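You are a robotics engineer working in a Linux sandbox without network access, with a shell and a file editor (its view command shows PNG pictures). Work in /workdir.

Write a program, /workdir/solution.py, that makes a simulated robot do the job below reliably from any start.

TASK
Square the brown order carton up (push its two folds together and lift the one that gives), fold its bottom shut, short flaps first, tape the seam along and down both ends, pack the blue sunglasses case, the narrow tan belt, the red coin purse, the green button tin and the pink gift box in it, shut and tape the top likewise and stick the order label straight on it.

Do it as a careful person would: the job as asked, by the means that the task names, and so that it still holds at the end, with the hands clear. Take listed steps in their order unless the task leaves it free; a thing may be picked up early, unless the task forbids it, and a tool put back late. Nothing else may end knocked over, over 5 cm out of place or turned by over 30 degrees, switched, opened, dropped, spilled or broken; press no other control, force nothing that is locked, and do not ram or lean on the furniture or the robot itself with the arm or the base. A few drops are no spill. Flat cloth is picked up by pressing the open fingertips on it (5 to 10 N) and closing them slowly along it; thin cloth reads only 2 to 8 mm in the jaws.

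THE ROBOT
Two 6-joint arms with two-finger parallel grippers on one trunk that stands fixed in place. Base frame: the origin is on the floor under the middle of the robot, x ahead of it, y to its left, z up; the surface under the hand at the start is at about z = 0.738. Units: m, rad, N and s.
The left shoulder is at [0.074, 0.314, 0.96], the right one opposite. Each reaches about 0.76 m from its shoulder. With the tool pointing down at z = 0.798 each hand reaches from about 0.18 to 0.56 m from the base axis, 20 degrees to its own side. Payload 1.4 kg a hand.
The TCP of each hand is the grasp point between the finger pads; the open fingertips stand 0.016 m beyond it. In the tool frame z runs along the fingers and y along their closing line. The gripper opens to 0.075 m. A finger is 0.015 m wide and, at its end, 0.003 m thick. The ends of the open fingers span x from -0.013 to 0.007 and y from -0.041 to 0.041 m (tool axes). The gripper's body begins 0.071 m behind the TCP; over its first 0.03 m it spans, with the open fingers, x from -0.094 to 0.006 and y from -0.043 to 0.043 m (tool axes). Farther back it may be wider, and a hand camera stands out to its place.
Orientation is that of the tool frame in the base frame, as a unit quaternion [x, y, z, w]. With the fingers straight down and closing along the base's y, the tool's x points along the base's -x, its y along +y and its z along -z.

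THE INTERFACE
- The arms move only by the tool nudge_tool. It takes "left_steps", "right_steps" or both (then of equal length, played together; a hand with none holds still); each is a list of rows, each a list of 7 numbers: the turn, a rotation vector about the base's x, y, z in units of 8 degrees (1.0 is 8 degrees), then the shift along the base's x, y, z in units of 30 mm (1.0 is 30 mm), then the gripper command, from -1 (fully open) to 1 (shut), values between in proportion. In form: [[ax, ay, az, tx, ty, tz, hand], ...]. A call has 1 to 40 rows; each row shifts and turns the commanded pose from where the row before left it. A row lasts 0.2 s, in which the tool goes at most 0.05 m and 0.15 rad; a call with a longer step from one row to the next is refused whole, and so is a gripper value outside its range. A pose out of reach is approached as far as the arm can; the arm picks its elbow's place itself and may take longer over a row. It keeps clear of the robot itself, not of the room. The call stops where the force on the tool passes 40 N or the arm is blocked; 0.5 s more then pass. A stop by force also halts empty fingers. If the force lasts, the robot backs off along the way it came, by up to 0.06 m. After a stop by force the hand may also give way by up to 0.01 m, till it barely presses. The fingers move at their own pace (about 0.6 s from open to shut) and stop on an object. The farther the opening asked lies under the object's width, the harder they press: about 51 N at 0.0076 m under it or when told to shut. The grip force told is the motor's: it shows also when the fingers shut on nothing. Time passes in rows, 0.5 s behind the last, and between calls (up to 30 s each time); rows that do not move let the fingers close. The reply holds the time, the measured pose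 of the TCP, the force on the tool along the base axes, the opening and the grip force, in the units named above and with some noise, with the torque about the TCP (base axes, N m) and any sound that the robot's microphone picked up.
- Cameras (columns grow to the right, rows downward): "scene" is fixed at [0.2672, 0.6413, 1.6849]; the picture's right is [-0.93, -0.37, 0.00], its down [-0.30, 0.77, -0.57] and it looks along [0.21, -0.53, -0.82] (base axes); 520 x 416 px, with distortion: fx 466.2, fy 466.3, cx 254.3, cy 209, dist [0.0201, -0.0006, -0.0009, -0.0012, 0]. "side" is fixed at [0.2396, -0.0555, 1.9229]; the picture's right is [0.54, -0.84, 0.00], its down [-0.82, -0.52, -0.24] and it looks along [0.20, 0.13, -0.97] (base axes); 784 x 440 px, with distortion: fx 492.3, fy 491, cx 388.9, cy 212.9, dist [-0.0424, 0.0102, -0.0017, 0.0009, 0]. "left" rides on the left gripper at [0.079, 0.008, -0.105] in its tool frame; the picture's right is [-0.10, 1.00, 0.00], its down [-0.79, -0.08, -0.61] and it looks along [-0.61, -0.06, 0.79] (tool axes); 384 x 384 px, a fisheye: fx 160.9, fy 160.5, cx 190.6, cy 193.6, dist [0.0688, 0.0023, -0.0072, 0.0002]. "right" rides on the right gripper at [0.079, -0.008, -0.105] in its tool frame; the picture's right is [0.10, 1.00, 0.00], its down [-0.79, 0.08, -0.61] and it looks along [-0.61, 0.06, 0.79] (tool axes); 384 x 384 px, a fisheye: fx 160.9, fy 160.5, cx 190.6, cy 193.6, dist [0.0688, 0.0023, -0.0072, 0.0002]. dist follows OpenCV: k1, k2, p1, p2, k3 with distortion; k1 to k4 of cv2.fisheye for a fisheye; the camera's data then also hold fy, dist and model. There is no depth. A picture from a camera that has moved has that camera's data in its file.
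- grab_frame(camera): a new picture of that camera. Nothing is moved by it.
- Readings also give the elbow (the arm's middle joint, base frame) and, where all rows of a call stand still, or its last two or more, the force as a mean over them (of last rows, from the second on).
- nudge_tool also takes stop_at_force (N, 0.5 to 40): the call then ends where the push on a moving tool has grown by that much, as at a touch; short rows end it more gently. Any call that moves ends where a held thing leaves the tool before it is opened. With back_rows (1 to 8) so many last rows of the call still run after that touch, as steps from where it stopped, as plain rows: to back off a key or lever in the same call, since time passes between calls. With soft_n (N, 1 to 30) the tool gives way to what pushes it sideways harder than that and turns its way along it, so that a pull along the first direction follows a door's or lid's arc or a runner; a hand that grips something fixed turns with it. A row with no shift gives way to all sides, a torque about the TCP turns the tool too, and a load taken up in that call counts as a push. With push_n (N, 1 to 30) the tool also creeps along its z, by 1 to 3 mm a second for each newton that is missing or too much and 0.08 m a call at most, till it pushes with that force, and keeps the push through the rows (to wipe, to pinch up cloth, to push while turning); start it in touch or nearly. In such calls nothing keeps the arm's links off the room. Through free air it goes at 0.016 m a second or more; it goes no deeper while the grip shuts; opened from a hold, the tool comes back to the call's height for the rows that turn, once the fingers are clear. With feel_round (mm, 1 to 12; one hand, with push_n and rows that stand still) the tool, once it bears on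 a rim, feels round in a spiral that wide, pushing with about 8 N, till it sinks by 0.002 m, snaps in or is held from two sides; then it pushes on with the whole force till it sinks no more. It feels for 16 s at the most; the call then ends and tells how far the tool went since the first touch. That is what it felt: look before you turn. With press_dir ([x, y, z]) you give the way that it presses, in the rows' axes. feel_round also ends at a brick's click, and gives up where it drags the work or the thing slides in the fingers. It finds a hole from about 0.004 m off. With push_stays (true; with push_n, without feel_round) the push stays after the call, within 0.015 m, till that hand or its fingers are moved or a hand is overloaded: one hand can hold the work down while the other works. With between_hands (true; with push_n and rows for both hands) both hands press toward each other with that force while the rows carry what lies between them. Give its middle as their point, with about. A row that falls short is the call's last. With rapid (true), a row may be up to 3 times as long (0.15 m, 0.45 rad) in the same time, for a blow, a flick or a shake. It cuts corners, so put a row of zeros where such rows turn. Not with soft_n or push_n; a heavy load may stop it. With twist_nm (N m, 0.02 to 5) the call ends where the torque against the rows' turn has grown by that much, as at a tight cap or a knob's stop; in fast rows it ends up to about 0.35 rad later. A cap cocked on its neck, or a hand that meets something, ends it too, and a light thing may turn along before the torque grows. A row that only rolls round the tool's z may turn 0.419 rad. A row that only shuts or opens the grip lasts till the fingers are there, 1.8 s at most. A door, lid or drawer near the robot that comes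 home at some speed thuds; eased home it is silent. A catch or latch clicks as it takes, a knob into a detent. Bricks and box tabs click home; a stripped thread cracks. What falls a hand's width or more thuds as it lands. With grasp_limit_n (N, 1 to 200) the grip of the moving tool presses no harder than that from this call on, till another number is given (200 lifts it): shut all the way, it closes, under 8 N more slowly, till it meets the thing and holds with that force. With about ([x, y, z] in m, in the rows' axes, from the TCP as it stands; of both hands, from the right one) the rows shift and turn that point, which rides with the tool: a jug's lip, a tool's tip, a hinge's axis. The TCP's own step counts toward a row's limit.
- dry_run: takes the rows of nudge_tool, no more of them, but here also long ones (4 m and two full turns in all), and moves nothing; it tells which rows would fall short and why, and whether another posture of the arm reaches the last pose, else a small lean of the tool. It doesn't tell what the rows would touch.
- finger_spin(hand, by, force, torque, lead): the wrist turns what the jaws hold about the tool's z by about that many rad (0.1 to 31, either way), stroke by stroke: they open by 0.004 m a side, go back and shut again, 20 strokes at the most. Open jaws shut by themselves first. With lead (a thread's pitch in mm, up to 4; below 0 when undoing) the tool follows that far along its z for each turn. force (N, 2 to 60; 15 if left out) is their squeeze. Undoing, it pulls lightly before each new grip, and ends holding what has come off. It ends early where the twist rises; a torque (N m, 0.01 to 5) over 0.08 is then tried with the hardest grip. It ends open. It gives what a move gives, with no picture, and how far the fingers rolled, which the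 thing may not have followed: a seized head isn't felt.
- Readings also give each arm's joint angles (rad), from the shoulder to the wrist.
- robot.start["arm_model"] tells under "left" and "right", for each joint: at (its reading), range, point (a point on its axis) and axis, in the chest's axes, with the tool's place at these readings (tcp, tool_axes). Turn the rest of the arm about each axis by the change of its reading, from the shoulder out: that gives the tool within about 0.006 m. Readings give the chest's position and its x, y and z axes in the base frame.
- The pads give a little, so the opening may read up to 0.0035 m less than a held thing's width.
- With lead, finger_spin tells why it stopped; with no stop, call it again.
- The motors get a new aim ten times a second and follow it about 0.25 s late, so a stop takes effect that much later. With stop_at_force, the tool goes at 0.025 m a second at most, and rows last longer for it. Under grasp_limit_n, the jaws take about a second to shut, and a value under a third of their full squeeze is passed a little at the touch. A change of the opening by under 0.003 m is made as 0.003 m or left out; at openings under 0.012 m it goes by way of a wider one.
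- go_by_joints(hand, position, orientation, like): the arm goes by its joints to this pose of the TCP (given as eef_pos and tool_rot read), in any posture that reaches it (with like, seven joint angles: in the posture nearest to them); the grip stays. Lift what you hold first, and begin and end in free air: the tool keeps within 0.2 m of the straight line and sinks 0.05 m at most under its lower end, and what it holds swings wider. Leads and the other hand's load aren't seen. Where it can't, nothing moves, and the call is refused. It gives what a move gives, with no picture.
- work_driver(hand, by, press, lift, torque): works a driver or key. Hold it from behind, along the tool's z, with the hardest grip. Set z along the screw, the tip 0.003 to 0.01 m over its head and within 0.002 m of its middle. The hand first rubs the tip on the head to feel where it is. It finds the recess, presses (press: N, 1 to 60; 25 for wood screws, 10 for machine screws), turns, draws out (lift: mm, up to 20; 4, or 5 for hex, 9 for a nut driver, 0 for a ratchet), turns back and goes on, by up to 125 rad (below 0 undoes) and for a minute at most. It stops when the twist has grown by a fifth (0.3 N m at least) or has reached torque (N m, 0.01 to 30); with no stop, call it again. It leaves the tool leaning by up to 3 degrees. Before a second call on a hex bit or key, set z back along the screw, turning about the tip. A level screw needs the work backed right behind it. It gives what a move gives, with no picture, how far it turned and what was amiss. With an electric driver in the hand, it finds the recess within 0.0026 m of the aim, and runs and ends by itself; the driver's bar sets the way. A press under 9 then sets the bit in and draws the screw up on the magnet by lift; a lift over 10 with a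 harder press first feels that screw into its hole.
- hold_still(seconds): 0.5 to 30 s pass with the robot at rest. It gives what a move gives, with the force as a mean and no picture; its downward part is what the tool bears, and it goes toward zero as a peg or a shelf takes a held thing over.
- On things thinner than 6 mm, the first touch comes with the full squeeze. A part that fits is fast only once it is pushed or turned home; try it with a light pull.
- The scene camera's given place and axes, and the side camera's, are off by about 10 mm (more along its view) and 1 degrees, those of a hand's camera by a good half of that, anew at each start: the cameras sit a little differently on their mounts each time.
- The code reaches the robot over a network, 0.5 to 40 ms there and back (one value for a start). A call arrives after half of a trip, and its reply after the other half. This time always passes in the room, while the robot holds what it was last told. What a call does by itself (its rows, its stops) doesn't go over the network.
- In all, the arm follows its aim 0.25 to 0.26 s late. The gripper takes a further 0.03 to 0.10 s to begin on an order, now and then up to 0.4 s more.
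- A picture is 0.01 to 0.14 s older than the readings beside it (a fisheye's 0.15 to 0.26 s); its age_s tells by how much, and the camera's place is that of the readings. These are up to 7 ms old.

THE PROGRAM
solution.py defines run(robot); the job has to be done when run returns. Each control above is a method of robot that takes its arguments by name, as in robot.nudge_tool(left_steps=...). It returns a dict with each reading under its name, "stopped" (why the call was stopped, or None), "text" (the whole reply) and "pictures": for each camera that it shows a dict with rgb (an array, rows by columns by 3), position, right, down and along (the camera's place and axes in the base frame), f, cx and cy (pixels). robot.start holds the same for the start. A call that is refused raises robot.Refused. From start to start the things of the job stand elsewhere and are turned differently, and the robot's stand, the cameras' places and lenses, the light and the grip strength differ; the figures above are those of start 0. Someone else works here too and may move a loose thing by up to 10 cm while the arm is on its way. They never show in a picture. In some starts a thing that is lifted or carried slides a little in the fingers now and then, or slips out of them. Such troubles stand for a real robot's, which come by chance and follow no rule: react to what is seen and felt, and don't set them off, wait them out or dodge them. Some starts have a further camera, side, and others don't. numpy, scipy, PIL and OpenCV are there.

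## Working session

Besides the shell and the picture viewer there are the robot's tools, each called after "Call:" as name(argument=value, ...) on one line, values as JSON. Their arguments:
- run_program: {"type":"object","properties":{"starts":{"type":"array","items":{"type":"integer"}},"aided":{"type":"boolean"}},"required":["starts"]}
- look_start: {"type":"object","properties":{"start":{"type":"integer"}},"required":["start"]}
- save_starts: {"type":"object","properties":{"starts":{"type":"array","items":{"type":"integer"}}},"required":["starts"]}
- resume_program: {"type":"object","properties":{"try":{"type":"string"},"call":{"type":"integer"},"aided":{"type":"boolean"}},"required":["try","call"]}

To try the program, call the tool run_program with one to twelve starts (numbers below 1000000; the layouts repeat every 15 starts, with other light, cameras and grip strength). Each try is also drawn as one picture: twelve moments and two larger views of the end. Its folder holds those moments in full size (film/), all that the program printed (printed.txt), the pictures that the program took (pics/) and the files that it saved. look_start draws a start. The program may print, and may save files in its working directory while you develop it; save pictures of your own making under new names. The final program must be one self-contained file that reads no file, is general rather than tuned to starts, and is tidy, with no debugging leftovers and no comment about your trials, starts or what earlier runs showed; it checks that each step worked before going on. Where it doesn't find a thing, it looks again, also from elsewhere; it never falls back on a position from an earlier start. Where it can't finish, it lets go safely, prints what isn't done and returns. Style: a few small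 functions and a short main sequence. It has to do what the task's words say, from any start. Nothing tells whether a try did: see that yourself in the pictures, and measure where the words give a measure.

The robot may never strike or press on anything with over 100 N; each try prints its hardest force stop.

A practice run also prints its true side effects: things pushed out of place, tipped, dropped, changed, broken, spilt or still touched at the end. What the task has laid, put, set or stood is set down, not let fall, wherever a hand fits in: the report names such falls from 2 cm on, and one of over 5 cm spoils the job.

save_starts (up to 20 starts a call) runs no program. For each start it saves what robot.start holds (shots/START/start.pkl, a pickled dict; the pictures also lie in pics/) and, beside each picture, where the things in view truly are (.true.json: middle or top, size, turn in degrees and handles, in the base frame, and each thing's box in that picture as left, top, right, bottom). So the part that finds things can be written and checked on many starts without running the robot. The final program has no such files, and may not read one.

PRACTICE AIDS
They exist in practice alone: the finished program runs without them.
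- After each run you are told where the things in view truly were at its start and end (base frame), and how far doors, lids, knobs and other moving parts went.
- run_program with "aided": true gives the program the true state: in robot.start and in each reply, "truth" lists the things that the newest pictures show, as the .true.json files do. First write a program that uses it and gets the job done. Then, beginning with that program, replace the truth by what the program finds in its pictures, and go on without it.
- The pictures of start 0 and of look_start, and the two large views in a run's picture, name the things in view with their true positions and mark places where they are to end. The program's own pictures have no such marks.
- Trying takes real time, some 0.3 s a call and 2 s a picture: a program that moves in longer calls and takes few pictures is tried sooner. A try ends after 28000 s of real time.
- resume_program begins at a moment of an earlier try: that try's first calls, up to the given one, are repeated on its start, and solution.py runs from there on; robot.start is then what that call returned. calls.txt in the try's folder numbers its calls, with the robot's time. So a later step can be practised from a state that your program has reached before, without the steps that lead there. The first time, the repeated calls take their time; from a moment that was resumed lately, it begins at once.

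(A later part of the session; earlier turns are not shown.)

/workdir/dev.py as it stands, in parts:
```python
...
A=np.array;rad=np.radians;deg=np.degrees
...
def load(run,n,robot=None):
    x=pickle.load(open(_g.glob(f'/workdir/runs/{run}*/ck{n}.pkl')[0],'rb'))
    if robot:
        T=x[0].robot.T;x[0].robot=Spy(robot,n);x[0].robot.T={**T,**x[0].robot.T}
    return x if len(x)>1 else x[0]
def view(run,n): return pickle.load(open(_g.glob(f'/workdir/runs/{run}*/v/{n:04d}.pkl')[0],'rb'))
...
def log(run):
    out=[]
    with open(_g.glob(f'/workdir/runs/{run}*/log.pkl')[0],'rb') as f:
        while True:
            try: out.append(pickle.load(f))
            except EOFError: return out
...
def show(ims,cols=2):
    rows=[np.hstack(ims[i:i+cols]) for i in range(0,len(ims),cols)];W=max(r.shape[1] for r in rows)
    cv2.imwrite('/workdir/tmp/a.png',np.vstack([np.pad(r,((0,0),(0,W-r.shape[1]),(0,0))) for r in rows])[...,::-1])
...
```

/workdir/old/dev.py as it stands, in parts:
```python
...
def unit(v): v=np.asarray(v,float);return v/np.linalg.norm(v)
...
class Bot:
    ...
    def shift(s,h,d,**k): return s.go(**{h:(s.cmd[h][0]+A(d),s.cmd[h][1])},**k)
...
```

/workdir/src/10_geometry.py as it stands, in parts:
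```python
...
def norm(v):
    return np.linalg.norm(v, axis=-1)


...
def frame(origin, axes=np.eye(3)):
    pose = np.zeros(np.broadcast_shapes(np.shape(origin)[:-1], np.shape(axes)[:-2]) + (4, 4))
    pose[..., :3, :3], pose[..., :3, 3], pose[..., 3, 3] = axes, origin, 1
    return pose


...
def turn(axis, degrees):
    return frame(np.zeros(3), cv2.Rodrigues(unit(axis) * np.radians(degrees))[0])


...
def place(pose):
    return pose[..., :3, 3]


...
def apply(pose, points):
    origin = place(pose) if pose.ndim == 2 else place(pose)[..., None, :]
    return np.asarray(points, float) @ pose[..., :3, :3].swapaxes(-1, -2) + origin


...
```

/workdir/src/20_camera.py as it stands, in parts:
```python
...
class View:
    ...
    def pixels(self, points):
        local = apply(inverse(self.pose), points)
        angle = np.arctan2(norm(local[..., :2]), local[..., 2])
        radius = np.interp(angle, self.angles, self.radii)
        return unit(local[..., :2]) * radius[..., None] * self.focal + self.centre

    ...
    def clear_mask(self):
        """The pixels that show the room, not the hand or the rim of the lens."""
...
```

```bash
cd /workdir; cat dev.py; cat exp.py; cat solution.py; cat mont.py
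```

```text
"""dev helpers: loads src/*.py into this namespace, wraps the robot to log truth and to checkpoint."""
import glob as _g, pickle, os, time, sys, copy
for _f in sorted(_g.glob('/workdir/src/[0-9]*.py')): exec(compile(open(_f).read(),_f,'exec'))
np.set_printoptions(precision=3,suppress=True,linewidth=200)
A=np.array;rad=np.radians;deg=np.degrees
class Spy:
    """stands in for robot: counts calls, keeps truth, prints unusual reply lines"""
    def __init__(s,robot,n=0):
        s.r=robot;s.start=robot.start;s.Refused=robot.Refused;s.n=n;s.T={};s.now={};s.took(robot.start,False)
    def took(s,r,show=True):
        if 'truth' in r:
            s.now={t['name'].replace('brown order carton ',''):t for t in r['truth']};s.T.update(s.now)
        extra=[l for l in r['text'].split('\n') if not l.startswith(('time','left_','right_','chest','stops so','taken')) and 'joints allow' not in l]
        if extra and show:print('  #',s.n,extra)
    def __getattr__(s,k):
        if k.startswith('__') or k=='r': raise AttributeError(k)
        def f(**kw):
            s.n+=1;r=getattr(s.r,k)(**kw);s.took(r);return r
        return f
    def __getstate__(s): return dict(n=s.n,T=s.T)
VIEWS=[]
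_look=Rig.look
def _look2(s,hand):
    v=_look(s,hand);v.truth=dict(s.robot.now);v.n=s.robot.n;v.sent=s.sent[hand];v.meant=s.pose[hand]
    os.makedirs('v',exist_ok=True);pickle.dump(v,open('v/%04d.pkl'%v.n,'wb'));cv2.imwrite('v/%04d.png'%v.n,v.rgb[...,::-1]);return v
Rig.look=_look2
def snap(rig,*cams):
    os.makedirs('v',exist_ok=True)
    for c in cams: cv2.imwrite('v/%04d.png'%(rig.robot.n+1),rig.robot.grab_frame(camera=c)['pictures'][c]['rgb'][...,::-1])
def ang(rig): return ' '.join(''.join(w[0] for w in k.split())+'=%d'%t['now'] for k,t in sorted(rig.robot.now.items()) if 'now' in t and abs(t['now'])>0.9 and k!='back wall')
def st(rig,tag,hands=HANDS):
    c=rig.robot.now.get('brown order carton',{})
    print(rig.robot.n,tag,*[f"{h[0].upper()} e{((place(rig.motor_pose(h))-place(rig.sent[h]))*1000).round().astype(int)} F{rig.force(h).round().astype(int)}" for h in hands],'|',ang(rig),c.get('centre',''),c.get('yaw',''),c.get('tilt',''),flush=True)
def save(rig,*more):
    pickle.dump((rig,*more),open('ck%d.pkl'%rig.robot.n,'wb'));print('CK',rig.robot.n)
def load(run,n,robot=None):
    x=pickle.load(open(_g.glob(f'/workdir/runs/{run}*/ck{n}.pkl')[0],'rb'))
    if robot:
        T=x[0].robot.T;x[0].robot=Spy(robot,n);x[0].robot.T={**T,**x[0].robot.T}
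    return x if len(x)>1 else x[0]
def view(run,n): return pickle.load(open(_g.glob(f'/workdir/runs/{run}*/v/{n:04d}.pkl')[0],'rb'))
def tip(T): return T@inverse(FINGERTIP)
def dmm(a,b): d=difference(a,b);return '%s %s'%((d[:3]*1000).round(1),deg(d[3:]).round(2))
_play=Rig.play
def _play2(s,paths,**o):
    for h,P in paths.items():
        q,m=solve_arm(h,A(P))
        if m.min()<0.02: print('!! reach',h,m.argmin(),len(P),m.min().round(2),q[m.argmin()])
    r=_play(s,paths,**o)
    with open('log.pkl','ab') as f: pickle.dump(dict(n=s.robot.n,opening=dict(s.opening),slack=dict(s.slack),sent=dict(s.sent),pose=dict(s.pose),felt={h:s.felt_pose(h) for h in HANDS},truth=s.robot.now,r={k:v for k,v in s.reading.items() if k not in('pictures','truth','text')}),f)
    return r
def log(run):
    out=[]
    with open(_g.glob(f'/workdir/runs/{run}*/log.pkl')[0],'rb') as f:
        while True:
            try: out.append(pickle.load(f))
            except EOFError: return out
Rig.play=_play2
def ortho(v,F,xr,yr,res=0.0005,grid=0.02):
    """picture of the plane z=0 of frame F; x to the right, y up"""
    x,y=np.meshgrid(np.arange(*xr,res),np.arange(yr[1],yr[0],-res))
    p=v.pixels(apply(F,np.stack([x,y,0*x],-1))).astype(np.float32)
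    im=cv2.remap(v.rgb,p[...,0],p[...,1],cv2.INTER_CUBIC)
    if grid:
        for gx in np.arange(-1,1,grid):
            for gy in np.arange(-1,1,grid):
                cv2.circle(im,(int(round((gx-xr[0])/res)),int(round((yr[1]-gy)/res))),1 if min(abs(gx),abs(gy))>1e-6 else 2,(0,0,255),-1)
    return im
def show(ims,cols=2):
    rows=[np.hstack(ims[i:i+cols]) for i in range(0,len(ims),cols)];W=max(r.shape[1] for r in rows)
    cv2.imwrite('/workdir/tmp/a.png',np.vstack([np.pad(r,((0,0),(0,W-r.shape[1]),(0,0))) for r in rows])[...,::-1])
ROLLER=shift(0.1415,-0.05,0)
def hold(beta,gx=-0.045,gz=0): return shift(gx,-0.017,gz)@turn(Y,-beta)@pointing([0,0,0],-Z,Y)
def gun(p,psi,lam): return frame(p)@turn(Z,psi)@turn(Y,lam)@frame([0,0,0],A([[0,0,-1.],[-1,0,0],[0,1,0]]).T)@inverse(ROLLER)
def ft(rig,tag,h=RIGHT):
    d=difference(rig.sent[h],rig.motor_pose(h))
    print(rig.robot.n,tag,'e',(d[:3]*1000).round().astype(int),deg(d[3:]).round().astype(int),'F',rig.force(h).round().astype(int),'T',A(rig.reading[h+'_wrist_torque']).round(1),'gap %.1f'%(1000*rig.gap(h)),flush=True)
def at_call(rig,run,n):
    l=[l for l in log(run) if l['n']<=n][-1];rig.sent,rig.pose=l['sent'],l['pose'];rig.reading=rig.robot.start if 'left_eef_pos' in rig.robot.start else l['r'];rig.robot.n=n
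    if 'opening' in l: rig.opening=l['opening'];rig.slack=l['slack']
def box(rig):
    """true carton frame: origin in the middle, x along the seam (toward the left wall), z from bottom to top"""
    T=rig.robot.now
    if 'left wall' not in T or 'right wall' not in T: snap(rig,'scene');T=rig.robot.now
    if 'left wall' in T and 'right wall' in T:
        l,r=A(T['left wall']['centre']),A(T['right wall']['centre']);z=-unit(T['left wall']['axis']);x=unit(l-r);o=(l+r)/2
    else:
        w=T['left wall'];z=-unit(w['axis']);c=A(w['centre']);u=unit(A(w['pivot'])-c);x=-turn(-z,w['now'])[:3,:3].T@u;o=c-.122*x;print('guess',x)
    return pointing(o,z,np.cross(z,x))
def eye(rig,h,spot,target,roll=0,up=Z):
    """tool pose that puts the hand camera at spot looking at target"""
    a=unit(A(target)-A(spot));return pointing(spot,a,-A(up))@turn(Z,roll)@inverse(rig.mounts[h])
from dev import *
def flat(rig):
    t=rig.robot.T['back wall'];z=rig.robot.T['brown order carton']['foot_top_z'][0]
    return frame(t['pivot'][:2]+[rig.__dict__.setdefault('table',z)])@turn(Z,deg(np.arctan2(-t['axis'][1],-t['axis'][0])))@shift(0,.41,0)
def P(C,h,a,z,t,fa=0,fz=0): return bearing_on(h,tip(C@shift(0,-a,z)@turn(X,-t*SIDE[h])@turn(Y,-8)@pointing([0,0,0],-Z,Y)),C[:3,:3]@[0,-fa,fz])
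def slide(rig,goal):
    C=flat(rig);both=lambda C,z,f:{LEFT:P(C,LEFT,.04,z,0,0,f),RIGHT:P(C,RIGHT,.366,z,0,0,f)}
    rig.opening={h:0 for h in HANDS}
    rig.swing(both(C,.12,0));rig.move(both(C,.03,0));rig.move(both(C,.01,-7),.05)
    rig.move(both(goal,.01,-7),.08);rig.move({RIGHT:both(goal,.08,0)[RIGHT]});rig.move(both(goal,.08,0));snap(rig,'scene');st(rig,'slid')
def square(rig):
    C=flat(rig)
    rig.move({LEFT:[P(C,LEFT,-.016,z,35) for z in(.04,.002)],RIGHT:[P(C,RIGHT,.424,z,-5) for z in(.04,.002)]})
    rig.move({LEFT:P(C,LEFT,0,.001,35,2),RIGHT:P(C,RIGHT,.41,.001,-5,-2)},.04)
    H=lambda f,z:{LEFT:P(C,LEFT,-.002,0,35,f,-3-f/8),RIGHT:P(C,RIGHT,.411,z,-5,-f,0)}
    rig.move(H(5,.001),.04)
    for f in (6,12,15,18,21,24):
        rig.move(H(f,.03),.06)
        if rig.robot.T['left wall']['now']>6:break
    st(rig,f)
    def at(th,f,s,ll,lr,zl,deep=.008):
        p=A([.24+.17*np.cos(rad(th)),.004+.17*np.sin(rad(th))]);u=unit(p)*f
        return {LEFT:P(C,LEFT,s-.002,zl,ll,u[0],0),RIGHT:P(C,RIGHT,s+p[0]+.004,p[1]-deep,lr,*-u)}
    for a in ((20,7,0,35,-5,.001),(35,6,0,35,-8,.001),(50,5,0,35,-10,.001),(65,5,0,35,-10,.003),(78,4,.03,40,-10,.008),(90,4,.065,45,-8,.012),(105,3,.11,55,-3,.014),(120,3,.15,60,-3,.014),(130,3,.175,60,-3,.014)):
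        rig.move(at(*a),.06)
        if a[0] in(50,90,130):st(rig,a[0])
    rig.robot.hold_still(seconds=25)
    rig.move({RIGHT:shift(0,-.06,.072)@rig.pose[RIGHT]},.012);snap(rig,'scene');st(rig,'off',[RIGHT])
def sq(K,d,f,up=.015,phase=25,tilt=22):
    tilt=min(tilt,deg(np.arcsin(.24/max(.3,-(K@turn(Y,phase))[2,0]))))
    return {h:bearing_on(h,K@shift(0,(.124+d)*s,up)@turn(Y,phase)@turn(Z,tilt*s)@pointing([0,0,0],-s*Y,-Z*s)@shift(-.007,0,-.016),-s*f*K[:3,1]) for h,s in SIDE.items()}
def stand(rig):
    rig.move({LEFT:shift(0,.04,.02)@rig.pose[LEFT],RIGHT:shift(0,-.08,.0)@rig.pose[RIGHT]})
    B=box(rig);K=frame(place(B))@turn(Z,heading(B)-90)
    rig.opening={h:.06 for h in HANDS}
    rig.swing(sq(K,.04,0,.06));rig.move(sq(K,.02,0));rig.move(sq(K,-.001,6),.04);st(rig,'sq')
    rig.move(sq(shift(z=.02)@K,-.001,6),.06)
    for a in (0,15,30,45,60,75,90):
        K=shift(.43,0.02,rig.table+.018+.089*np.cos(rad(a))+.136*np.sin(rad(a)))@turn(Y,a)
        rig.move(sq(K,-.001,6),.1)
        if rig.force(LEFT)[1]<3:st(rig,a);return
    K=shift(z=-.015)@K;rig.move(sq(K,-.001,6),.04);st(rig,'down')
    rig.move(sq(K,.03,0),.04);snap(rig,'scene');st(rig,'off');save(rig)
def standing(rig):
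    B=box(rig);return frame([*place(B)[:2],rig.table])@turn(Z,heading(B)-90)
def short(S,h,phi,r=.06,off=0,lean=32,fwd=15):
    s=SIDE[h];c,n=np.cos(rad(phi)),np.sin(rad(phi));t=.007+off
    return tip(S@shift(0,s*(.12-r*n+t*c),.183+r*c+t*n)@turn(Y,-fwd)@turn(X,-lean*s)@pointing([0,0,0],-Z,Y))
def long(S,h,phi,r=.065,off=0,y=.015):
    s=SIDE[h];c,n=np.cos(rad(phi)),np.sin(rad(phi));t=.004+off+.003+.007*abs(c)
    R=turn(Z,phi*.2)@turn(X,-66+phi*.12) if h==LEFT else turn(Z,-45+phi*.3)@turn(X,55)
    return tip(S@shift(s*(.085-r*n+t*c),s*y,.188+r*c+t*n)@R@pointing([0,0,0],-Z,Y))
def press(S,y,z,f,lean=35,x=0,yaw=0,fy=0):
    return bearing_on(LEFT,tip(S@shift(x,y,z)@turn(Z,yaw)@turn(X,-lean)@pointing([0,0,0],-Z,X)),S[:3,:3]@[0,fy,-f])
def tape(S,g,s,z,l,fs=0,fz=0,x=0,top=.192):
    P=S@gun([x,s,top+z],90,l)@g
    P=bearing_on(RIGHT,P,4.5*Z,inverse(g)@shift(.03,0,0))
    return bearing_on(RIGHT,P,S[:3,:3]@[0,fs,fz],inverse(g)@ROLLER)
def rol(rig,S,g,tag,top=.192):
    F=inverse(S)@rig.felt_pose(RIGHT)@inverse(g)@ROLLER
    print(rig.robot.n,tag,((place(F)-[0,0,top])*1000).round(),'axis',F[:3,2].round(2),'lam %.0f'%deg(np.arctan2(-F[1,0],-F[2,0])),'F',rig.force(RIGHT).round(),'L',rig.force(LEFT).round(),ang(rig),rig.robot.now.get('brown order carton',{}).get('centre'))
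def lab(L,t,d=0,z=0,s=1,yaw=0): return L@shift(-.057+.014-d,0,z)@turn(Z,yaw)@turn(Y,t)@pointing([0,0,0],X,Z*s)@inverse(FINGERTIP)
import sys; sys.path.insert(0,'/workdir')
from exp import *
def run(robot):
    rig=Rig(Spy(robot));survey(rig);snap(rig,'scene');save(rig)
    T=rig.robot.T
    def over(h,p,d):
        C=A([frame(p)@turn(Z,az)@turn(Y,-l)@pointing([0,0,d],-Z,Y)@turn(Y,14)@shift(-.079,0,.105) for l in (10,20,30,40,50) for az in(0,-30,30,-60,60)])
        return C[np.argmax(solve_arm(h,C)[1]>.1)]
    for a,b in(('blue sunglasses case','red tape gun'),('pink gift box','order label')):
        rig.swing({LEFT:over(LEFT,T[a]['centre'],.26),RIGHT:over(RIGHT,T[b]['centre'],.26)});rig.look(LEFT);rig.look(RIGHT)
    rig.swing({h:pointing([.3,.6*SIDE[h],1.35],[0,SIDE[h],1],X) for h in HANDS})
#!/usr/bin/env python3
"""mont.py [-c cols] [-h height] file[:x0,y0,x1,y1] ... -> tmp/a.png"""
import sys,cv2,numpy as np,os
a=sys.argv[1:];cols=2;H=600
while a[0] in('-c','-h'):
    if a[0]=='-c':cols=int(a[1])
    else:H=int(a[1])
    a=a[2:]
ims=[]
for f in a:
    box=None
    if ':' in f: f,box=f.split(':');box=list(map(int,box.split(',')))
    im=cv2.imread(f)
    if box: im=im[box[1]:box[3],box[0]:box[2]]
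    s=H/im.shape[0]
    im=cv2.resize(im,(int(im.shape[1]*s),H),interpolation=cv2.INTER_CUBIC if s>1 else cv2.INTER_AREA)
    cv2.putText(im,os.path.basename(f)[:-4],(3,14),0,0.5,(0,255,255),1)
    ims.append(im)
rows=[np.hstack(ims[i:i+cols]) for i in range(0,len(ims),cols)]
W=max(r.shape[1] for r in rows)
cv2.imwrite('/workdir/tmp/a.png',np.vstack([np.pad(r,((0,0),(0,W-r.shape[1]),(0,0))) for r in rows]))
```

```bash
cd /workdir; cat > tmp/expo.py <<'E'
import pickle,glob,numpy as np
for s in range(55):
    try: d=pickle.load(open(f'shots/{s}/start.pkl','rb'))
    except Exception as e: print(s,e);continue
    o=[]
    for c in('left','right','scene'):
        im=d['pictures'][c]['rgb'];g=im.mean(2)
        if c!='scene':
            yy,xx=np.mgrid[:384,:384];m=np.hypot(yy-192,xx-192)<180;g=g[m];im=im[m]
        o.append('%s %3d sat %2d%%'%(c[0],g.mean(),100*(im.max(-1)>250).mean()))
    print(s,' | '.join(o),np.round(d['left_eef_pos'],2),np.round(d['right_eef_pos'],2))
E
python3 tmp/expo.py; python3 mont.py -c 4 -h 300 shots/18/pics/000_left.png shots/18/pics/000_right.png shots/26/pics/000_left.png shots/26/pics/000_right.png runs/052_start18/v/0002.png runs/052_start18/v/0027.png runs/052_start26/v/0003.png runs/052_start26/v/0028.png
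```

```text
0 l 129 sat  5% | r 133 sat  3% | s 131 sat  4% [0.22 0.51 0.98] [ 0.32 -0.08  0.95]
1 l 122 sat  1% | r 128 sat  1% | s 144 sat  6% [0.29 0.56 0.95] [ 0.31 -0.11  0.95]
2 l 129 sat  3% | r 120 sat  0% | s 132 sat  5% [0.35 0.38 0.96] [ 0.27 -0.01  0.99]
3 l 101 sat  0% | r 104 sat  0% | s 148 sat 16% [0.22 0.5  0.96] [ 0.27 -0.06  0.96]
4 l  94 sat  0% | r 110 sat  1% | s 120 sat  3% [0.2  0.63 0.96] [0.27 0.02 0.96]
5 l 104 sat  0% | r 102 sat  0% | s 137 sat  6% [0.19 0.53 0.97] [0.27 0.   0.97]
6 l 119 sat  2% | r 121 sat  0% | s 135 sat  6% [0.16 0.54 0.99] [0.27 0.02 0.96]
7 l  91 sat  0% | r 101 sat  0% | s 119 sat  1% [0.2  0.52 1.  ] [ 0.27 -0.05  0.95]
8 l 112 sat  0% | r  97 sat  0% | s 121 sat  2% [0.29 0.36 1.02] [0.27 0.03 0.96]
9 l 114 sat  1% | r 131 sat  1% | s 116 sat  1% [0.2  0.52 1.  ] [ 0.27 -0.05  0.95]
10 l 105 sat  2% | r 103 sat  0% | s 122 sat  2% [0.16 0.54 1.01] [0.27 0.03 0.96]
11 l 116 sat  7% | r  97 sat  0% | s 120 sat  0% [0.19 0.53 0.97] [0.27 0.   0.99]
12 l  99 sat  0% | r 140 sat  2% | s 127 sat  5% [0.19 0.63 0.96] [ 0.32 -0.35  0.96]
13 l  92 sat  0% | r  92 sat  0% | s 133 sat  2% [0.19 0.52 0.97] [ 0.27 -0.04  0.97]
14 l 105 sat  1% | r  99 sat  0% | s 116 sat  2% [0.24 0.49 0.96] [ 0.26 -0.08  1.01]
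15 l 104 sat  0% | r  98 sat  0% | s 129 sat  4% [0.27 0.58 0.95] [ 0.27 -0.05  0.95]
16 l 108 sat  0% | r 113 sat  0% | s 124 sat  0% [0.24 0.49 0.97] [ 0.26 -0.09  1.01]
17 l  99 sat  0% | r  98 sat  0% | s 128 sat  3% [0.17 0.54 1.01] [0.27 0.02 0.95]
18 l 205 sat 50% | r 117 sat  1% | s 136 sat  7% [0.22 0.5  0.96] [ 0.29 -0.42  0.96]
19 l 108 sat  0% | r 145 sat 17% | s 129 sat  2% [0.2  0.62 0.95] [0.27 0.03 0.95]
20 l  93 sat  0% | r  98 sat  0% | s  97 sat  0% [0.19 0.52 1.02] [ 0.27 -0.02  0.97]
21 l  91 sat  0% | r  82 sat  0% | s 117 sat  2% [0.19 0.63 0.96] [0.27 0.03 0.96]
22 l 102 sat  0% | r 117 sat  0% | s 135 sat  8% [0.2  0.52 1.02] [ 0.27 -0.05  0.97]
23 l 104 sat  0% | r 104 sat  0% | s 128 sat  7% [0.21 0.62 0.96] [ 0.27 -0.01  0.96]
24 l 104 sat  0% | r 124 sat  7% | s 151 sat 11% [0.19 0.63 0.96] [0.27 0.04 0.96]
25 l 104 sat  1% | r  98 sat  0% | s 107 sat  0% [0.16 0.54 0.99] [0.27 0.   0.96]
26 l 123 sat  3% | r 142 sat 26% | s 130 sat  0% [0.29 0.36 0.99] [0.27 0.02 0.95]
27 l  88 sat  0% | r 118 sat  0% | s 116 sat  6% [0.19 0.63 0.95] [ 0.32 -0.35  0.95]
28 l 111 sat  2% | r  94 sat  0% | s 116 sat  0% [0.28 0.31 1.01] [0.27 0.   0.96]
29 l  91 sat  0% | r 101 sat  0% | s 118 sat  6% [0.24 0.49 1.01] [ 0.28 -0.43  0.99]
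30 l 111 sat  0% | r 117 sat  0% | s 118 sat  1% [0.27 0.58 0.95] [ 0.29 -0.41  0.99]
31 l 115 sat  0% | r 113 sat  0% | s 134 sat  5% [0.24 0.5  0.96] [ 0.28 -0.43  0.96]
32 l 115 sat  0% | r 134 sat 17% | s 120 sat  1% [0.3  0.39 1.03] [0.27 0.02 0.96]
33 l 128 sat 25% | r 116 sat  4% | s  93 sat  0% [0.22 0.5  0.98] [ 0.29 -0.42  0.96]
34 l  93 sat  0% | r 115 sat  1% | s 121 sat  2% [0.17 0.54 1.03] [0.27 0.01 0.95]
35 l 122 sat  0% | r 113 sat  0% | s 115 sat  0% [0.32 0.36 0.99] [0.27 0.01 0.96]
36 l 120 sat  1% | r 132 sat  3% | s 104 sat  0% [0.16 0.54 1.01] [0.27 0.04 0.96]
37 l 110 sat  2% | r 110 sat  0% | s 134 sat  6% [0.25 0.6  0.95] [ 0.3  -0.39  0.95]
38 l  91 sat  0% | r  95 sat  0% | s 111 sat  0% [0.21 0.62 0.96] [0.27 0.03 0.96]
39 l 105 sat  0% | r 112 sat  1% | s 129 sat  0% [0.16 0.54 0.99] [0.27 0.03 0.96]
40 l 112 sat  2% | r 109 sat  0% | s 126 sat  0% [0.16 0.55 1.  ] [0.27 0.   0.96]
41 l 110 sat  2% | r  91 sat  0% | s 134 sat  0% [0.22 0.61 0.96] [ 0.27 -0.01  0.96]
42 l 107 sat  0% | r 142 sat 10% | s 129 sat  6% [0.28 0.4  1.01] [ 0.32 -0.35  0.95]
43 l  95 sat  2% | r  86 sat  0% | s 136 sat  4% [0.19 0.52 0.96] [ 0.27 -0.03  0.96]
44 l 101 sat  0% | r 120 sat  0% | s 110 sat  0% [0.24 0.49 1.01] [ 0.28 -0.43  1.01]
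45 l 111 sat  0% | r 115 sat  1% | s 110 sat  0% [0.22 0.51 0.96] [ 0.26 -0.06  0.96]
46 l 106 sat  0% | r 106 sat  0% | s 119 sat  1% [0.24 0.49 1.01] [ 0.26 -0.08  0.99]
47 l 100 sat  0% | r  90 sat  0% | s 111 sat  0% [0.17 0.53 1.  ] [0.27 0.01 0.96]
48 l 108 sat  1% | r 115 sat  1% | s 152 sat 11% [0.22 0.5  1.  ] [ 0.27 -0.06  0.99]
49 l  89 sat  0% | r 101 sat  0% | s 158 sat 16% [0.17 0.54 1.02] [0.27 0.04 0.95]
50 l 108 sat  4% | r  93 sat  0% | s 108 sat  1% [0.32 0.36 0.96] [ 0.27 -0.02  0.96]
51 l 119 sat  2% | r 115 sat  1% | s 126 sat  5% [0.19 0.63 0.95] [0.27 0.04 0.95]
52 l  97 sat  0% | r 132 sat 15% | s 132 sat  4% [0.2  0.52 0.97] [ 0.27 -0.04  0.97]
53 l 123 sat 11% | r 111 sat  0% | s 121 sat  1% [0.17 0.53 1.01] [ 0.27 -0.    0.96]
54 l 127 sat  3% | r 123 sat  1% | s 119 sat  2% [0.32 0.45 0.99] [0.27 0.01 0.95]
```

View /workdir/tmp/a.png

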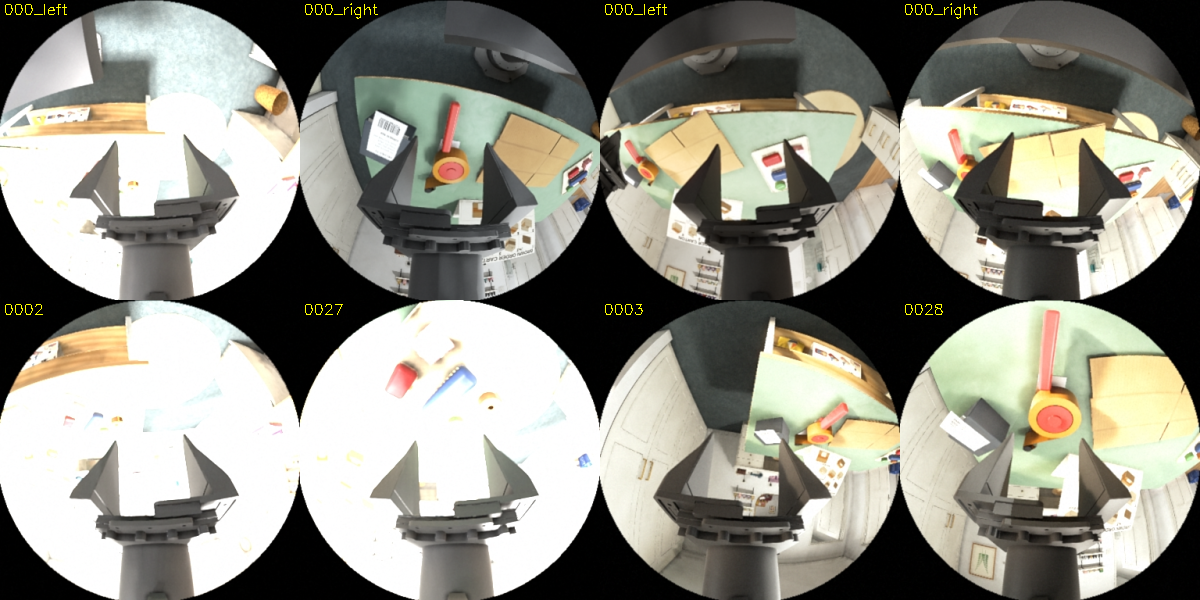

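```bash
cd /workdir; python3 mont.py -c 4 -h 320 shots/33/pics/000_left.png shots/19/pics/000_right.png shots/32/pics/000_right.png shots/53/pics/000_left.png shots/52/pics/000_right.png shots/42/pics/000_right.png shots/11/pics/000_left.png shots/49/pics/000_scene.png
```

```text
(no output)
```

View /workdir/tmp/a.png

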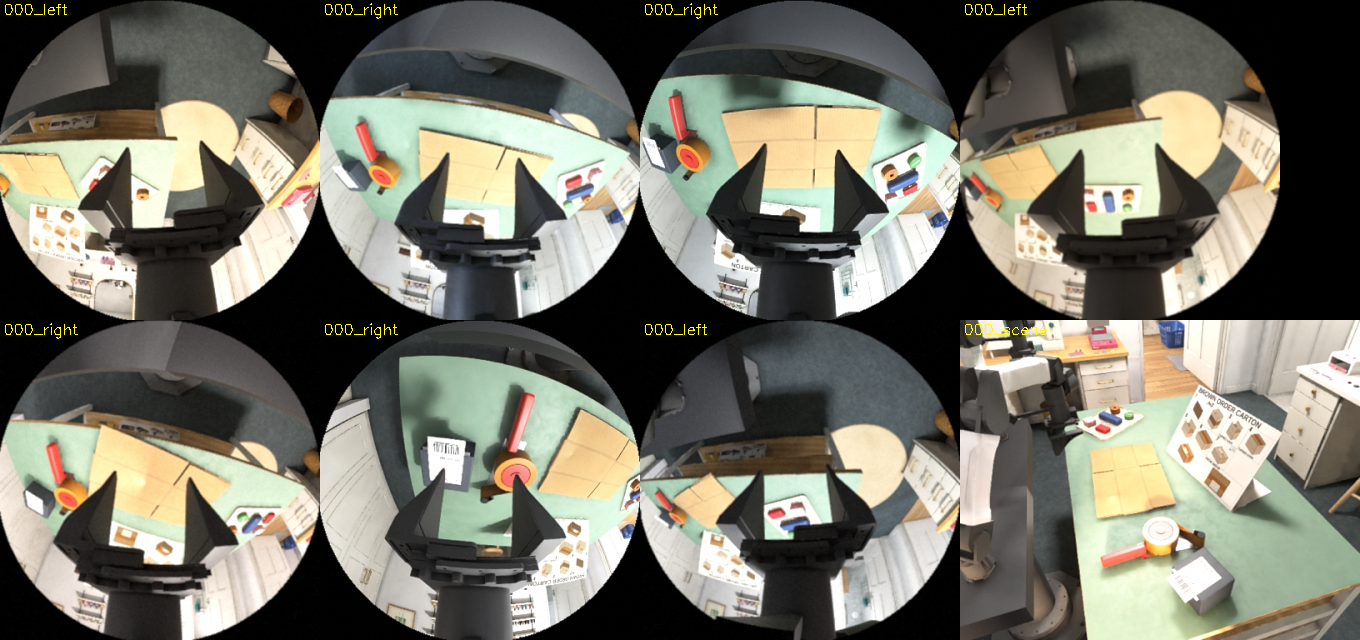

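```bash
cd /workdir; cat > tmp/t.py <<'E'
from dev import *
for r in('036','037','038'):
  print(r)
  for l in log(r):
    a=' '.join(''.join(w[0] for w in k.split())+'=%d'%t['now'] for k,t in sorted(l['truth'].items()) if 'now' in t and abs(t['now'])>0.9 and k!='back wall')
    print(l['n'],A(l['r']['left_wrist_force']).round(),A(l['r']['right_wrist_force']).round(),a)
rig=load('035',108)
for k,t in rig.robot.T.items(): print(k,{a:b for a,b in t.items() if a not in('name','box')})
E
PYTHONPATH=. python3 tmp/t.py | cut -c1-330
```

```text
Traceback (most recent call last):
  File "/workdir/tmp/t.py", line 1, in <module>
    from dev import *
  File "/workdir/dev.py", line 3, in <module>
    for _f in sorted(_g.glob('/workdir/src/[0-9]*.py')): exec(compile(open(_f).read(),_f,'exec'))
                                                         ~~~~^^^^^^^^^^^^^^^^^^^^^^^^^^^^^^^^^^^^
  File "/workdir/src/10_geometry.py", line 8, in <module>
    import cv2
ModuleNotFoundError: No module named 'cv2'
```

```bash
cd /workdir; echo $PYTHONPATH; cat > py <<'E'
#!/bin/bash
cd /workdir; PYTHONPATH=$PYTHONPATH:/workdir:/workdir/tmp OMP_NUM_THREADS=1 OPENBLAS_NUM_THREADS=1 python3 "$@"
E
chmod +x py; ./py tmp/t.py | cut -c1-330
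```

```text
036
109 [-1. -1.  0.] [-3.  2.  1.] ltf=1 lw=87 rw=87
110 [ 1. -1. -1.] [-1.  0. -1.] ltf=1 lw=87 rw=87
111 [-0.  4.  3.] [ 1. -5.  2.] lbf=37 ltf=1 lw=87 rbf=37 rw=87
112 [ 1. -0.  0.] [3. 0. 1.] lbf=16 ltf=1 lw=87 rbf=16 rw=87
113 [-1.  2.  4.] [-1. -4.  4.] fbf=-1 lbf=86 ltf=1 lw=87 rbf=85 rw=87
114 [2. 0. 1.] [2. 0. 0.] fbf=-1 lbf=42 ltf=1 lw=87 rbf=42 rw=87
115 [-0.  3.  4.] [ 0. -1.  4.] fbf=-1 lbf=84 ltf=1 lw=87 rbf=84 rw=87
117 [ 2. -0.  1.] [ 0.  1. -0.] fbf=-1 lbf=49 lw=87 rbf=49 rw=87
118 [ 1. -0.  4.] [0. 1. 4.] fbf=-1 lbf=109 ltf=1 lw=87 rbf=108 rw=87
119 [ 1. -0.  0.] [2. 0. 0.] fbf=-1 lbf=56 lw=87 rbf=55 rw=87
120 [-1. -1.  4.] [1. 1. 3.] fbf=-1 lbf=110 ltf=1 lw=87 rbf=109 rw=87
122 [ 2. -1. -1.] [ 1. -0.  0.] fbf=-1 lbf=66 lw=87 rbf=65 rw=87
123 [-1.  0.  4.] [-1. -1.  4.] fbf=-1 lbf=111 ltf=1 lw=87 rbf=110 rw=87
125 [ 1. -0.  0.] [2. 1. 1.] fbf=-1 lbf=66 lw=87 rbf=66 rw=87
037
128 [-2.  5.  5.] [-1. -5.  6.] fbf=-1 lbf=139 ltf=1 lw=88 rbf=134 rw=88
130 [ 0. -1. -2.] [ 1.  1. -1.] fbf=-1 lbf=84 ltf=1 lw=87 rbf=81 rw=87
131 [-3.  0. -1.] [-2.  0. -1.] fbf=-1 lbf=84 ltf=1 lw=87 rbf=81 rw=87
132 [-3.  4. 10.] [0. 0. 1.] fbf=-1 ftf=1 lbf=84 lw=87 rbf=81 rw=87
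133 [ 3. -1. -1.] [-2. -1.  1.] ftf=1 lbf=84 lw=87 rbf=81 rw=87
134 [6. 0. 3.] [-3. -1. -0.] bbf=2 fbf=4 lbf=84 lw=88 rbf=81 rw=88
135 [2. 2. 0.] [-4. -3.  1.] bbf=8 fbf=10 lbf=84 lw=88 rbf=82 rw=88
136 [9. 2. 4.] [-7. -2.  2.] bbf=13 fbf=18 lbf=84 lw=89 rbf=82 rw=89
137 [12.  7.  6.] [-13.  -8.  14.] bbf=16 btf=2 fbf=25 lbf=85 lw=89 rbf=82 rw=89
138 [14. 12. 12.] [-14. -12.  16.] bbf=20 btf=7 fbf=28 lbf=85 lw=89 rbf=83 rw=89
038
128 [-0.  3.  6.] [-0. -2.  5.] fbf=-1 lbf=140 ltf=1 lw=88 rbf=136 rw=88
129 [1. 2. 4.] [-0. -3.  5.] fbf=-1 lbf=152 ltf=1 lw=88 rbf=146 rw=88
130 [-3.  3.  5.] [-0. -2.  5.] fbf=-1 lbf=155 ltf=1 lw=89 rbf=154 rw=89
132 [-1. -2. -1.] [ 2.  0. -0.] fbf=-1 lbf=94 ltf=1 lw=89 rbf=94 rw=89
133 [-2. -1. -2.] [-4.  0. -2.] fbf=-1 lbf=94 ltf=1 lw=89 rbf=94 rw=89
134 [1. 0. 0.] [-1.  0.  2.] fbf=-1 lbf=94 lw=89 rbf=94 rw=89
135 [6. 1. 0.] [-4. -1.  0.] bbf=5 fbf=6 lbf=94 lw=87 rbf=94 rw=87
136 [ 9. -0.  1.] [-6. -2.  2.] bbf=11 fbf=18 lbf=94 lw=87 rbf=94 rw=87
137 [ 9. -0.  3.] [-7. -2.  3.] bbf=19 fbf=32 lbf=94 lw=87 rbf=94 rw=87
138 [7. 1. 5.] [-5. -1.  4.] bbf=36 fbf=45 lbf=94 lw=87 rbf=94 rw=87
139 [6. 1. 5.] [-5. -1.  4.] bbf=55 fbf=61 lbf=94 lw=87 rbf=94 rw=87
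140 [4. 2. 5.] [-4.  1.  3.] bbf=74 fbf=75 lbf=94 lw=87 rbf=94 rw=87
141 [3. 1. 6.] [-2.  1.  3.] bbf=78 fbf=79 lbf=94 lw=87 rbf=94 rw=87
brown order carton {'centre': [0.334, 0.004, 0.876], 'size': [0.24, 0.101, 0.004], 'yaw': -89.0, 'tilt': 90, 'foot_top_z': [0.825, 0.926]}
blue sunglasses case {'centre': [0.521, 0.509, 0.76], 'size': [0.135, 0.048, 0.034], 'yaw': -55.0, 'tilt': 0, 'foot_top_z': [0.743, 0.777]}
inside {'top': [0.421, 0.006, 0.92], 'size': [0.228, 0.158], 'yaw': -89.0}
narrow tan belt {'centre': [0.565, 0.595, 0.757], 'size': [0.056, 0.056, 0.028], 'yaw': -58.0, 'tilt': 0, 'foot_top_z': [0.743, 0.771]}
red coin purse {'centre': [0.47, 0.43, 0.755], 'size': [0.072, 0.046, 0.024], 'yaw': -53.0, 'tilt': 0, 'foot_top_z': [0.743, 0.767]}
green button tin {'centre': [0.617, 0.51, 0.755], 'size': [0.051, 0.051, 0.023], 'yaw': -38.0, 'tilt': 0, 'foot_top_z': [0.743, 0.766]}
pink gift box {'centre': [0.419, 0.51, 0.758], 'size': [0.048, 0.048, 0.03], 'yaw': -64.0, 'tilt': 0, 'foot_top_z': [0.743, 0.774]}
order label {'centre': [0.549, -0.458, 0.814], 'size': [0.076, 0.114, 0.0], 'yaw': -74.0, 'tilt': 0, 'foot_top_z': [0.814, 0.815]}
back bottom flap {'centre': [0.508, -0.001, 0.97], 'handles': [[0.508, -0.04, 1.004]], 'moves': 'turns', 'axis': [0.02, -1.0, 0.0], 'pivot': [0.508, -0.001, 0.926], 'now': 0.1, 'shut_open': [90.0, 0.0]}
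right bottom flap {'centre': [0.423, -0.12, 0.966], 'handles': [[0.395, -0.119, 1.0]], 'moves': 'turns', 'axis': [-1.0, 0.03, 0.0], 'pivot': [0.423, -0.12, 0.922], 'now': -0.0, 'shut_open': [90.0, 0.0]}
front bottom flap {'centre': [0.316, -0.05, 0.742], 'handles': [[0.282, -0.01, 0.742]], 'moves': 'turns', 'axis': [0.03, 1.0, 0.01], 'pivot': [0.359, -0.052, 0.742], 'now': 0.5, 'shut_open': [90.0, 0.0]}
back wall {'centre': [0.507, -0.001, 0.876], 'moves': 'turns', 'axis': [0.0, 0.0, 1.0], 'pivot': [0.508, -0.121, 0.876], 'now': 92.9, 'shut_open': [90.0, 0.0]}
left bottom flap {'centre': [0.419, 0.123, 0.966], 'handles': [[0.446, 0.123, 1.0]], 'moves': 'turns', 'axis': [1.0, -0.03, 0.0], 'pivot': [0.419, 0.123, 0.922], 'now': 0.0, 'shut_open': [90.0, 0.0]}
left wall {'centre': [0.419, 0.123, 0.876], 'moves': 'turns', 'axis': [0.0, 0.0, 1.0], 'pivot': [0.504, 0.119, 0.876], 'now': 87.1, 'shut_open': [90.0, 0.0]}
back top flap {'centre': [0.53, 0.023, 0.915], 'handles': [[0.565, 0.024, 0.915]], 'moves': 'turns', 'axis': [-0.02, 1.0, 0.0], 'pivot': [0.487, 0.022, 0.915], 'now': 0.0, 'shut_open': [90.0, 0.0]}
cream picking tray {'centre': [0.519, 0.508, 0.745], 'size': [0.21, 0.28, 0.012], 'yaw': -58.0, 'tilt': 0, 'foot_top_z': [0.739, 0.751]}
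label feeder {'centre': [0.574, -0.451, 0.777], 'size': [0.12, 0.118, 0.075], 'yaw': -74.0, 'tilt': 0, 'foot_top_z': [0.739, 0.814]}
red tape gun {'centre': [0.49, -0.282, 0.768], 'size': [0.307, 0.125, 0.058], 'yaw': 2.0, 'tilt': 0, 'foot_top_z': [0.739, 0.797], 'handles': [[0.398, -0.303, 0.768]]}
left top flap {'centre': [0.419, 0.122, 0.786], 'handles': [[0.419, 0.122, 0.751]], 'moves': 'turns', 'axis': [-1.0, 0.03, 0.0], 'pivot': [0.419, 0.123, 0.829], 'now': 1.3, 'shut_open': [90.0, 0.0]}
front top flap {'centre': [0.51, 0.088, 0.742], 'handles': [[0.545, 0.087, 0.742]], 'moves': 'turns', 'axis': [-0.02, -1.0, -0.01], 'pivot': [0.467, 0.089, 0.742], 'now': 0.0, 'shut_open': [90.0, 0.0]}
right wall {'centre': [0.423, -0.12, 0.876], 'moves': 'turns', 'axis': [0.0, 0.0, 1.0], 'pivot': [0.338, -0.116, 0.876], 'now': 87.1, 'shut_open': [90.0, 0.0]}
right top flap {'centre': [0.423, -0.12, 0.786], 'handles': [[0.423, -0.12, 0.751]], 'moves': 'turns', 'axis': [1.0, -0.03, 0.0], 'pivot': [0.423, -0.12, 0.829], 'now': 0.0, 'shut_open': [90.0, 0.0]}
```

```bash
cd /workdir; cat tmp/lay.py; cat > tmp/t.py <<'E'
from dev import *
ims=[]
for s in (15,16,17,20,21,22,24,25,26,28,29,18):
    rig=load('052_start%d'%s,25);T=rig.robot.T;z=T['cream picking tray']['foot_top_z'][0]
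    x,y=np.meshgrid(np.arange(1.0,.1,-.004),np.arange(.85,-.75,-.004),indexing='ij')
    P=np.stack([x,y,0*x+z],-1);st_=[]
    for v in rig.references:
        if s==18 and v.hand==LEFT: continue
        p=v.pixels(P).astype(np.float32);im=cv2.remap(v.rgb,p[...,0],p[...,1],1).astype(float)
        m=cv2.remap(v.clear_mask(),p[...,0],p[...,1],0);im[m==0]=np.nan;st_.append(im)
    im=np.nan_to_num(np.nanmedian(st_,0)).astype(np.uint8);cv2.putText(im,str(s),(3,14),0,.5,(255,255,0));
    for gx in (.2,.4,.6,.8):
        for gy in(-.4,-.2,0,.2,.4): cv2.circle(im,(int((.85-gy)/.004),int((1-gx)/.004)),1,(0,0,255),-1)
    ims.append(im)
show(ims,3)
E
./py tmp/t.py 2>&1 | grep -v -i warn | tail -3
```

```text
import sys; sys.path.insert(0,'/workdir')
from exp import *
import json,glob
def truth(s):
    T={}
    for f in glob.glob(f'/workdir/shots/{s}/pics/*.true.json'):
        j=json.load(open(f))
        for t in (j if isinstance(j,list) else j.get('things',j.get('truth'))):T[t['name'].replace('brown order carton ','')]=t
    return T
def layout(i):
    T={}
    for s in range(i+45,-1,-15):
        if s<55:T.update(truth(s))
    return T
  im=np.nan_to_num(np.nanmedian(st_,0)).astype(np.uint8);cv2.putText(im,str(s),(3,14),0,.5,(255,255,0));
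```

View /workdir/tmp/a.png

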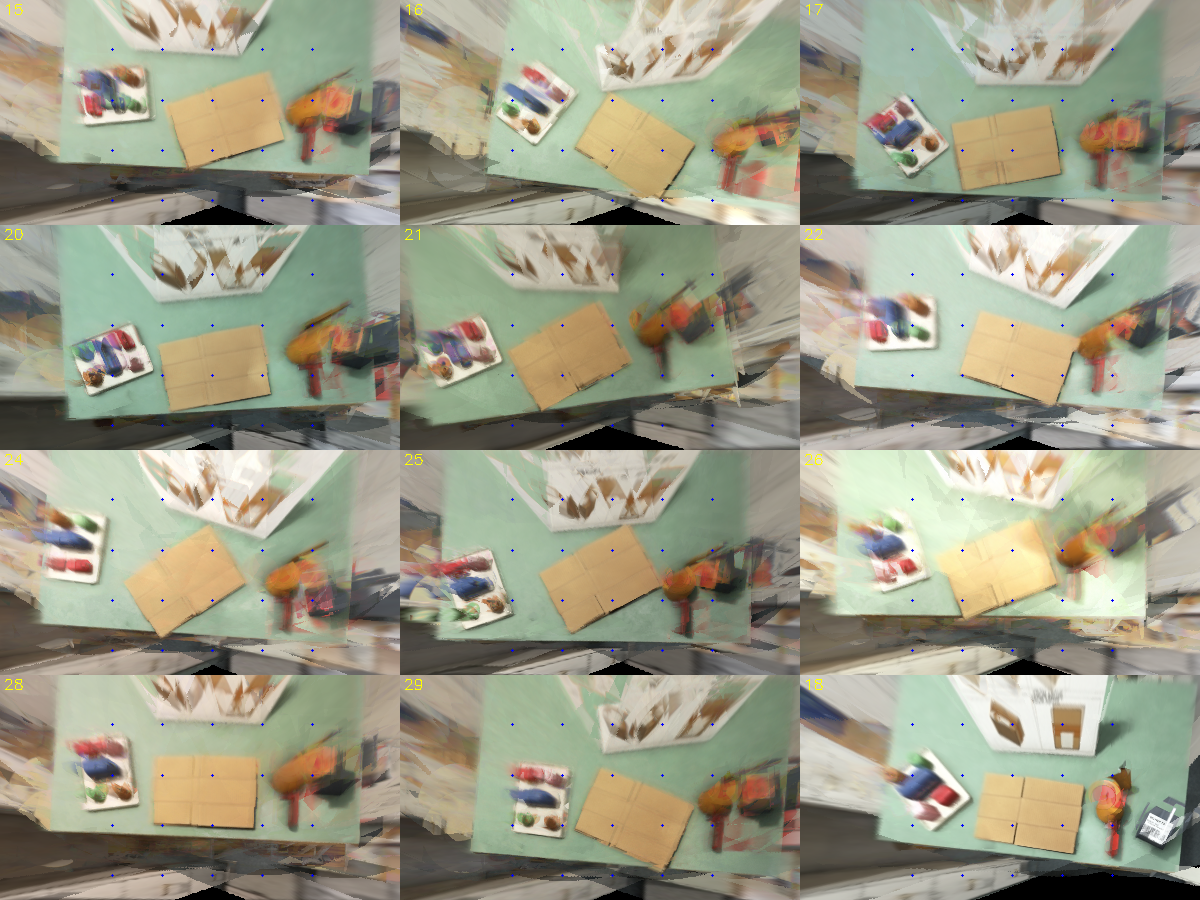

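```bash
cd /workdir; cat > tmp/t.py <<'E'
from dev import *
S=(15,16,17,20,21,22,24,25,26,28,29,18)
cl={'blue sunglasses case':(0,0,255),'narrow tan belt':(120,60,0),'red coin purse':(255,0,0),'green button tin':(0,160,0),'pink gift box':(255,120,220),'flat':(230,190,0),'handle':(130,0,0),'roll':(255,120,0),'table':(0,220,200),'tray':(130,130,130),'order label':(0,0,0)}
im=np.full((640,1300,3),255,np.uint8);rng=np.random.default_rng(0)
for s in S:
    rig=load('052_start%d'%s,25);T=rig.robot.T;z=T['cream picking tray']['foot_top_z'][0]
    V=rig.references+[view('052_start%d'%s,n) for n in(27,28,30,31)]
    F=lambda k:frame(T[k]['centre'])@turn(Z,T[k]['yaw'])
    for h in HANDS:
        if s==18 and h==LEFT: continue
        px=np.vstack([v.rgb[v.clear_mask()>0][::7] for v in V if v.hand==h]).astype(float)
        g=px[(px[:,1]>1.08*px[:,0])&(px[:,1]>1.03*px[:,2])&(px[:,1]>90)];ref=np.median(g,0);print(s,h,ref,end='; ')
        for v in V:
            if v.hand!=h: continue
            u=lambda:rng.uniform(-1,1,(6,3))*[1,1,0]
            pts={k:apply(F(k),(u()*.6+Z)*A(T[k]['size'])/2) for k in cl if k in T}
            t=T['back wall'];C=frame(t['pivot'][:2]+[z])@turn(Z,deg(np.arctan2(-t['axis'][1],-t['axis'][0])))@shift(0,.205,0)
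            pts['flat']=apply(C,u()*[.12,.19,0]+[0,0,.008]);pts['table']=apply(C,u()*[.01,.1,0]+[.16,0,0])
            pts['handle']=apply(F('red tape gun'),u()*[.05,.003,0]+[-.09,-.017,.005]);pts['roll']=apply(F('red tape gun'),unit(u())*.047+[.04,.011,.02])
            pts['tray']=apply(F('cream picking tray'),u()*[0,.13,0]+[.097,0,0])
            for k,p in pts.items():
                if norm(p[0]-place(v.pose))>.42: continue
                q=v.pixels(p).round().astype(int).clip(0,383);q=q[v.clear_mask()[q[:,1],q[:,0]]>0]
                if not len(q): continue
                c=(v.rgb[q[:,1],q[:,0]]/ref*[.55,.7,.6]).astype(np.float32)
                for H,Sa,Va in cv2.cvtColor(c[None],cv2.COLOR_RGB2HSV)[0]:
                    cv2.circle(im,(int(((H+90)%360)*3.6),int(630-Sa*620)),1,cl[k],-1)
for H in range(-90,270,10):
    cv2.line(im,(int((H+90)*3.6),630),(int((H+90)*3.6),622),(0,0,0));cv2.putText(im,str(H),(int((H+90)*3.6)-10,620),0,.35,(0,0,0))
for Sa in range(1,10): cv2.putText(im,'.%d'%Sa,(0,int(634-Sa*62)),0,.4,(0,0,0))
show([im])
E
./py tmp/t.py 2>&1 | tail -3
```

```text
15 left [174. 199. 174.]; 15 right [156. 178. 152.]; 16 left [186. 210. 181.]; 16 right [155. 180. 149.]; 17 left [153. 174. 149.]; 17 right [131. 165. 147.]; 20 left [150. 185. 160.]; 20 right [133. 168. 146.]; 21 left [146. 172. 139.]; 21 right [132. 153. 122.]; 22 left [191. 216. 198.]; 22 right [179. 202. 183.]; 24 left [176. 197. 174.]; 24 right [174. 194. 165.]; 25 left [155. 179. 152.]; 25 right [129.5 151.  130. ]; 26 left [188. 207. 179.]; 26 right [204. 225. 187.]; 28 left [147. 165. 128.]; 28 right [153. 170. 143.]; 29 left [148. 173. 144.]; 29 right [134. 154. 125.]; 18 right [159. 192. 167.]; 
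```

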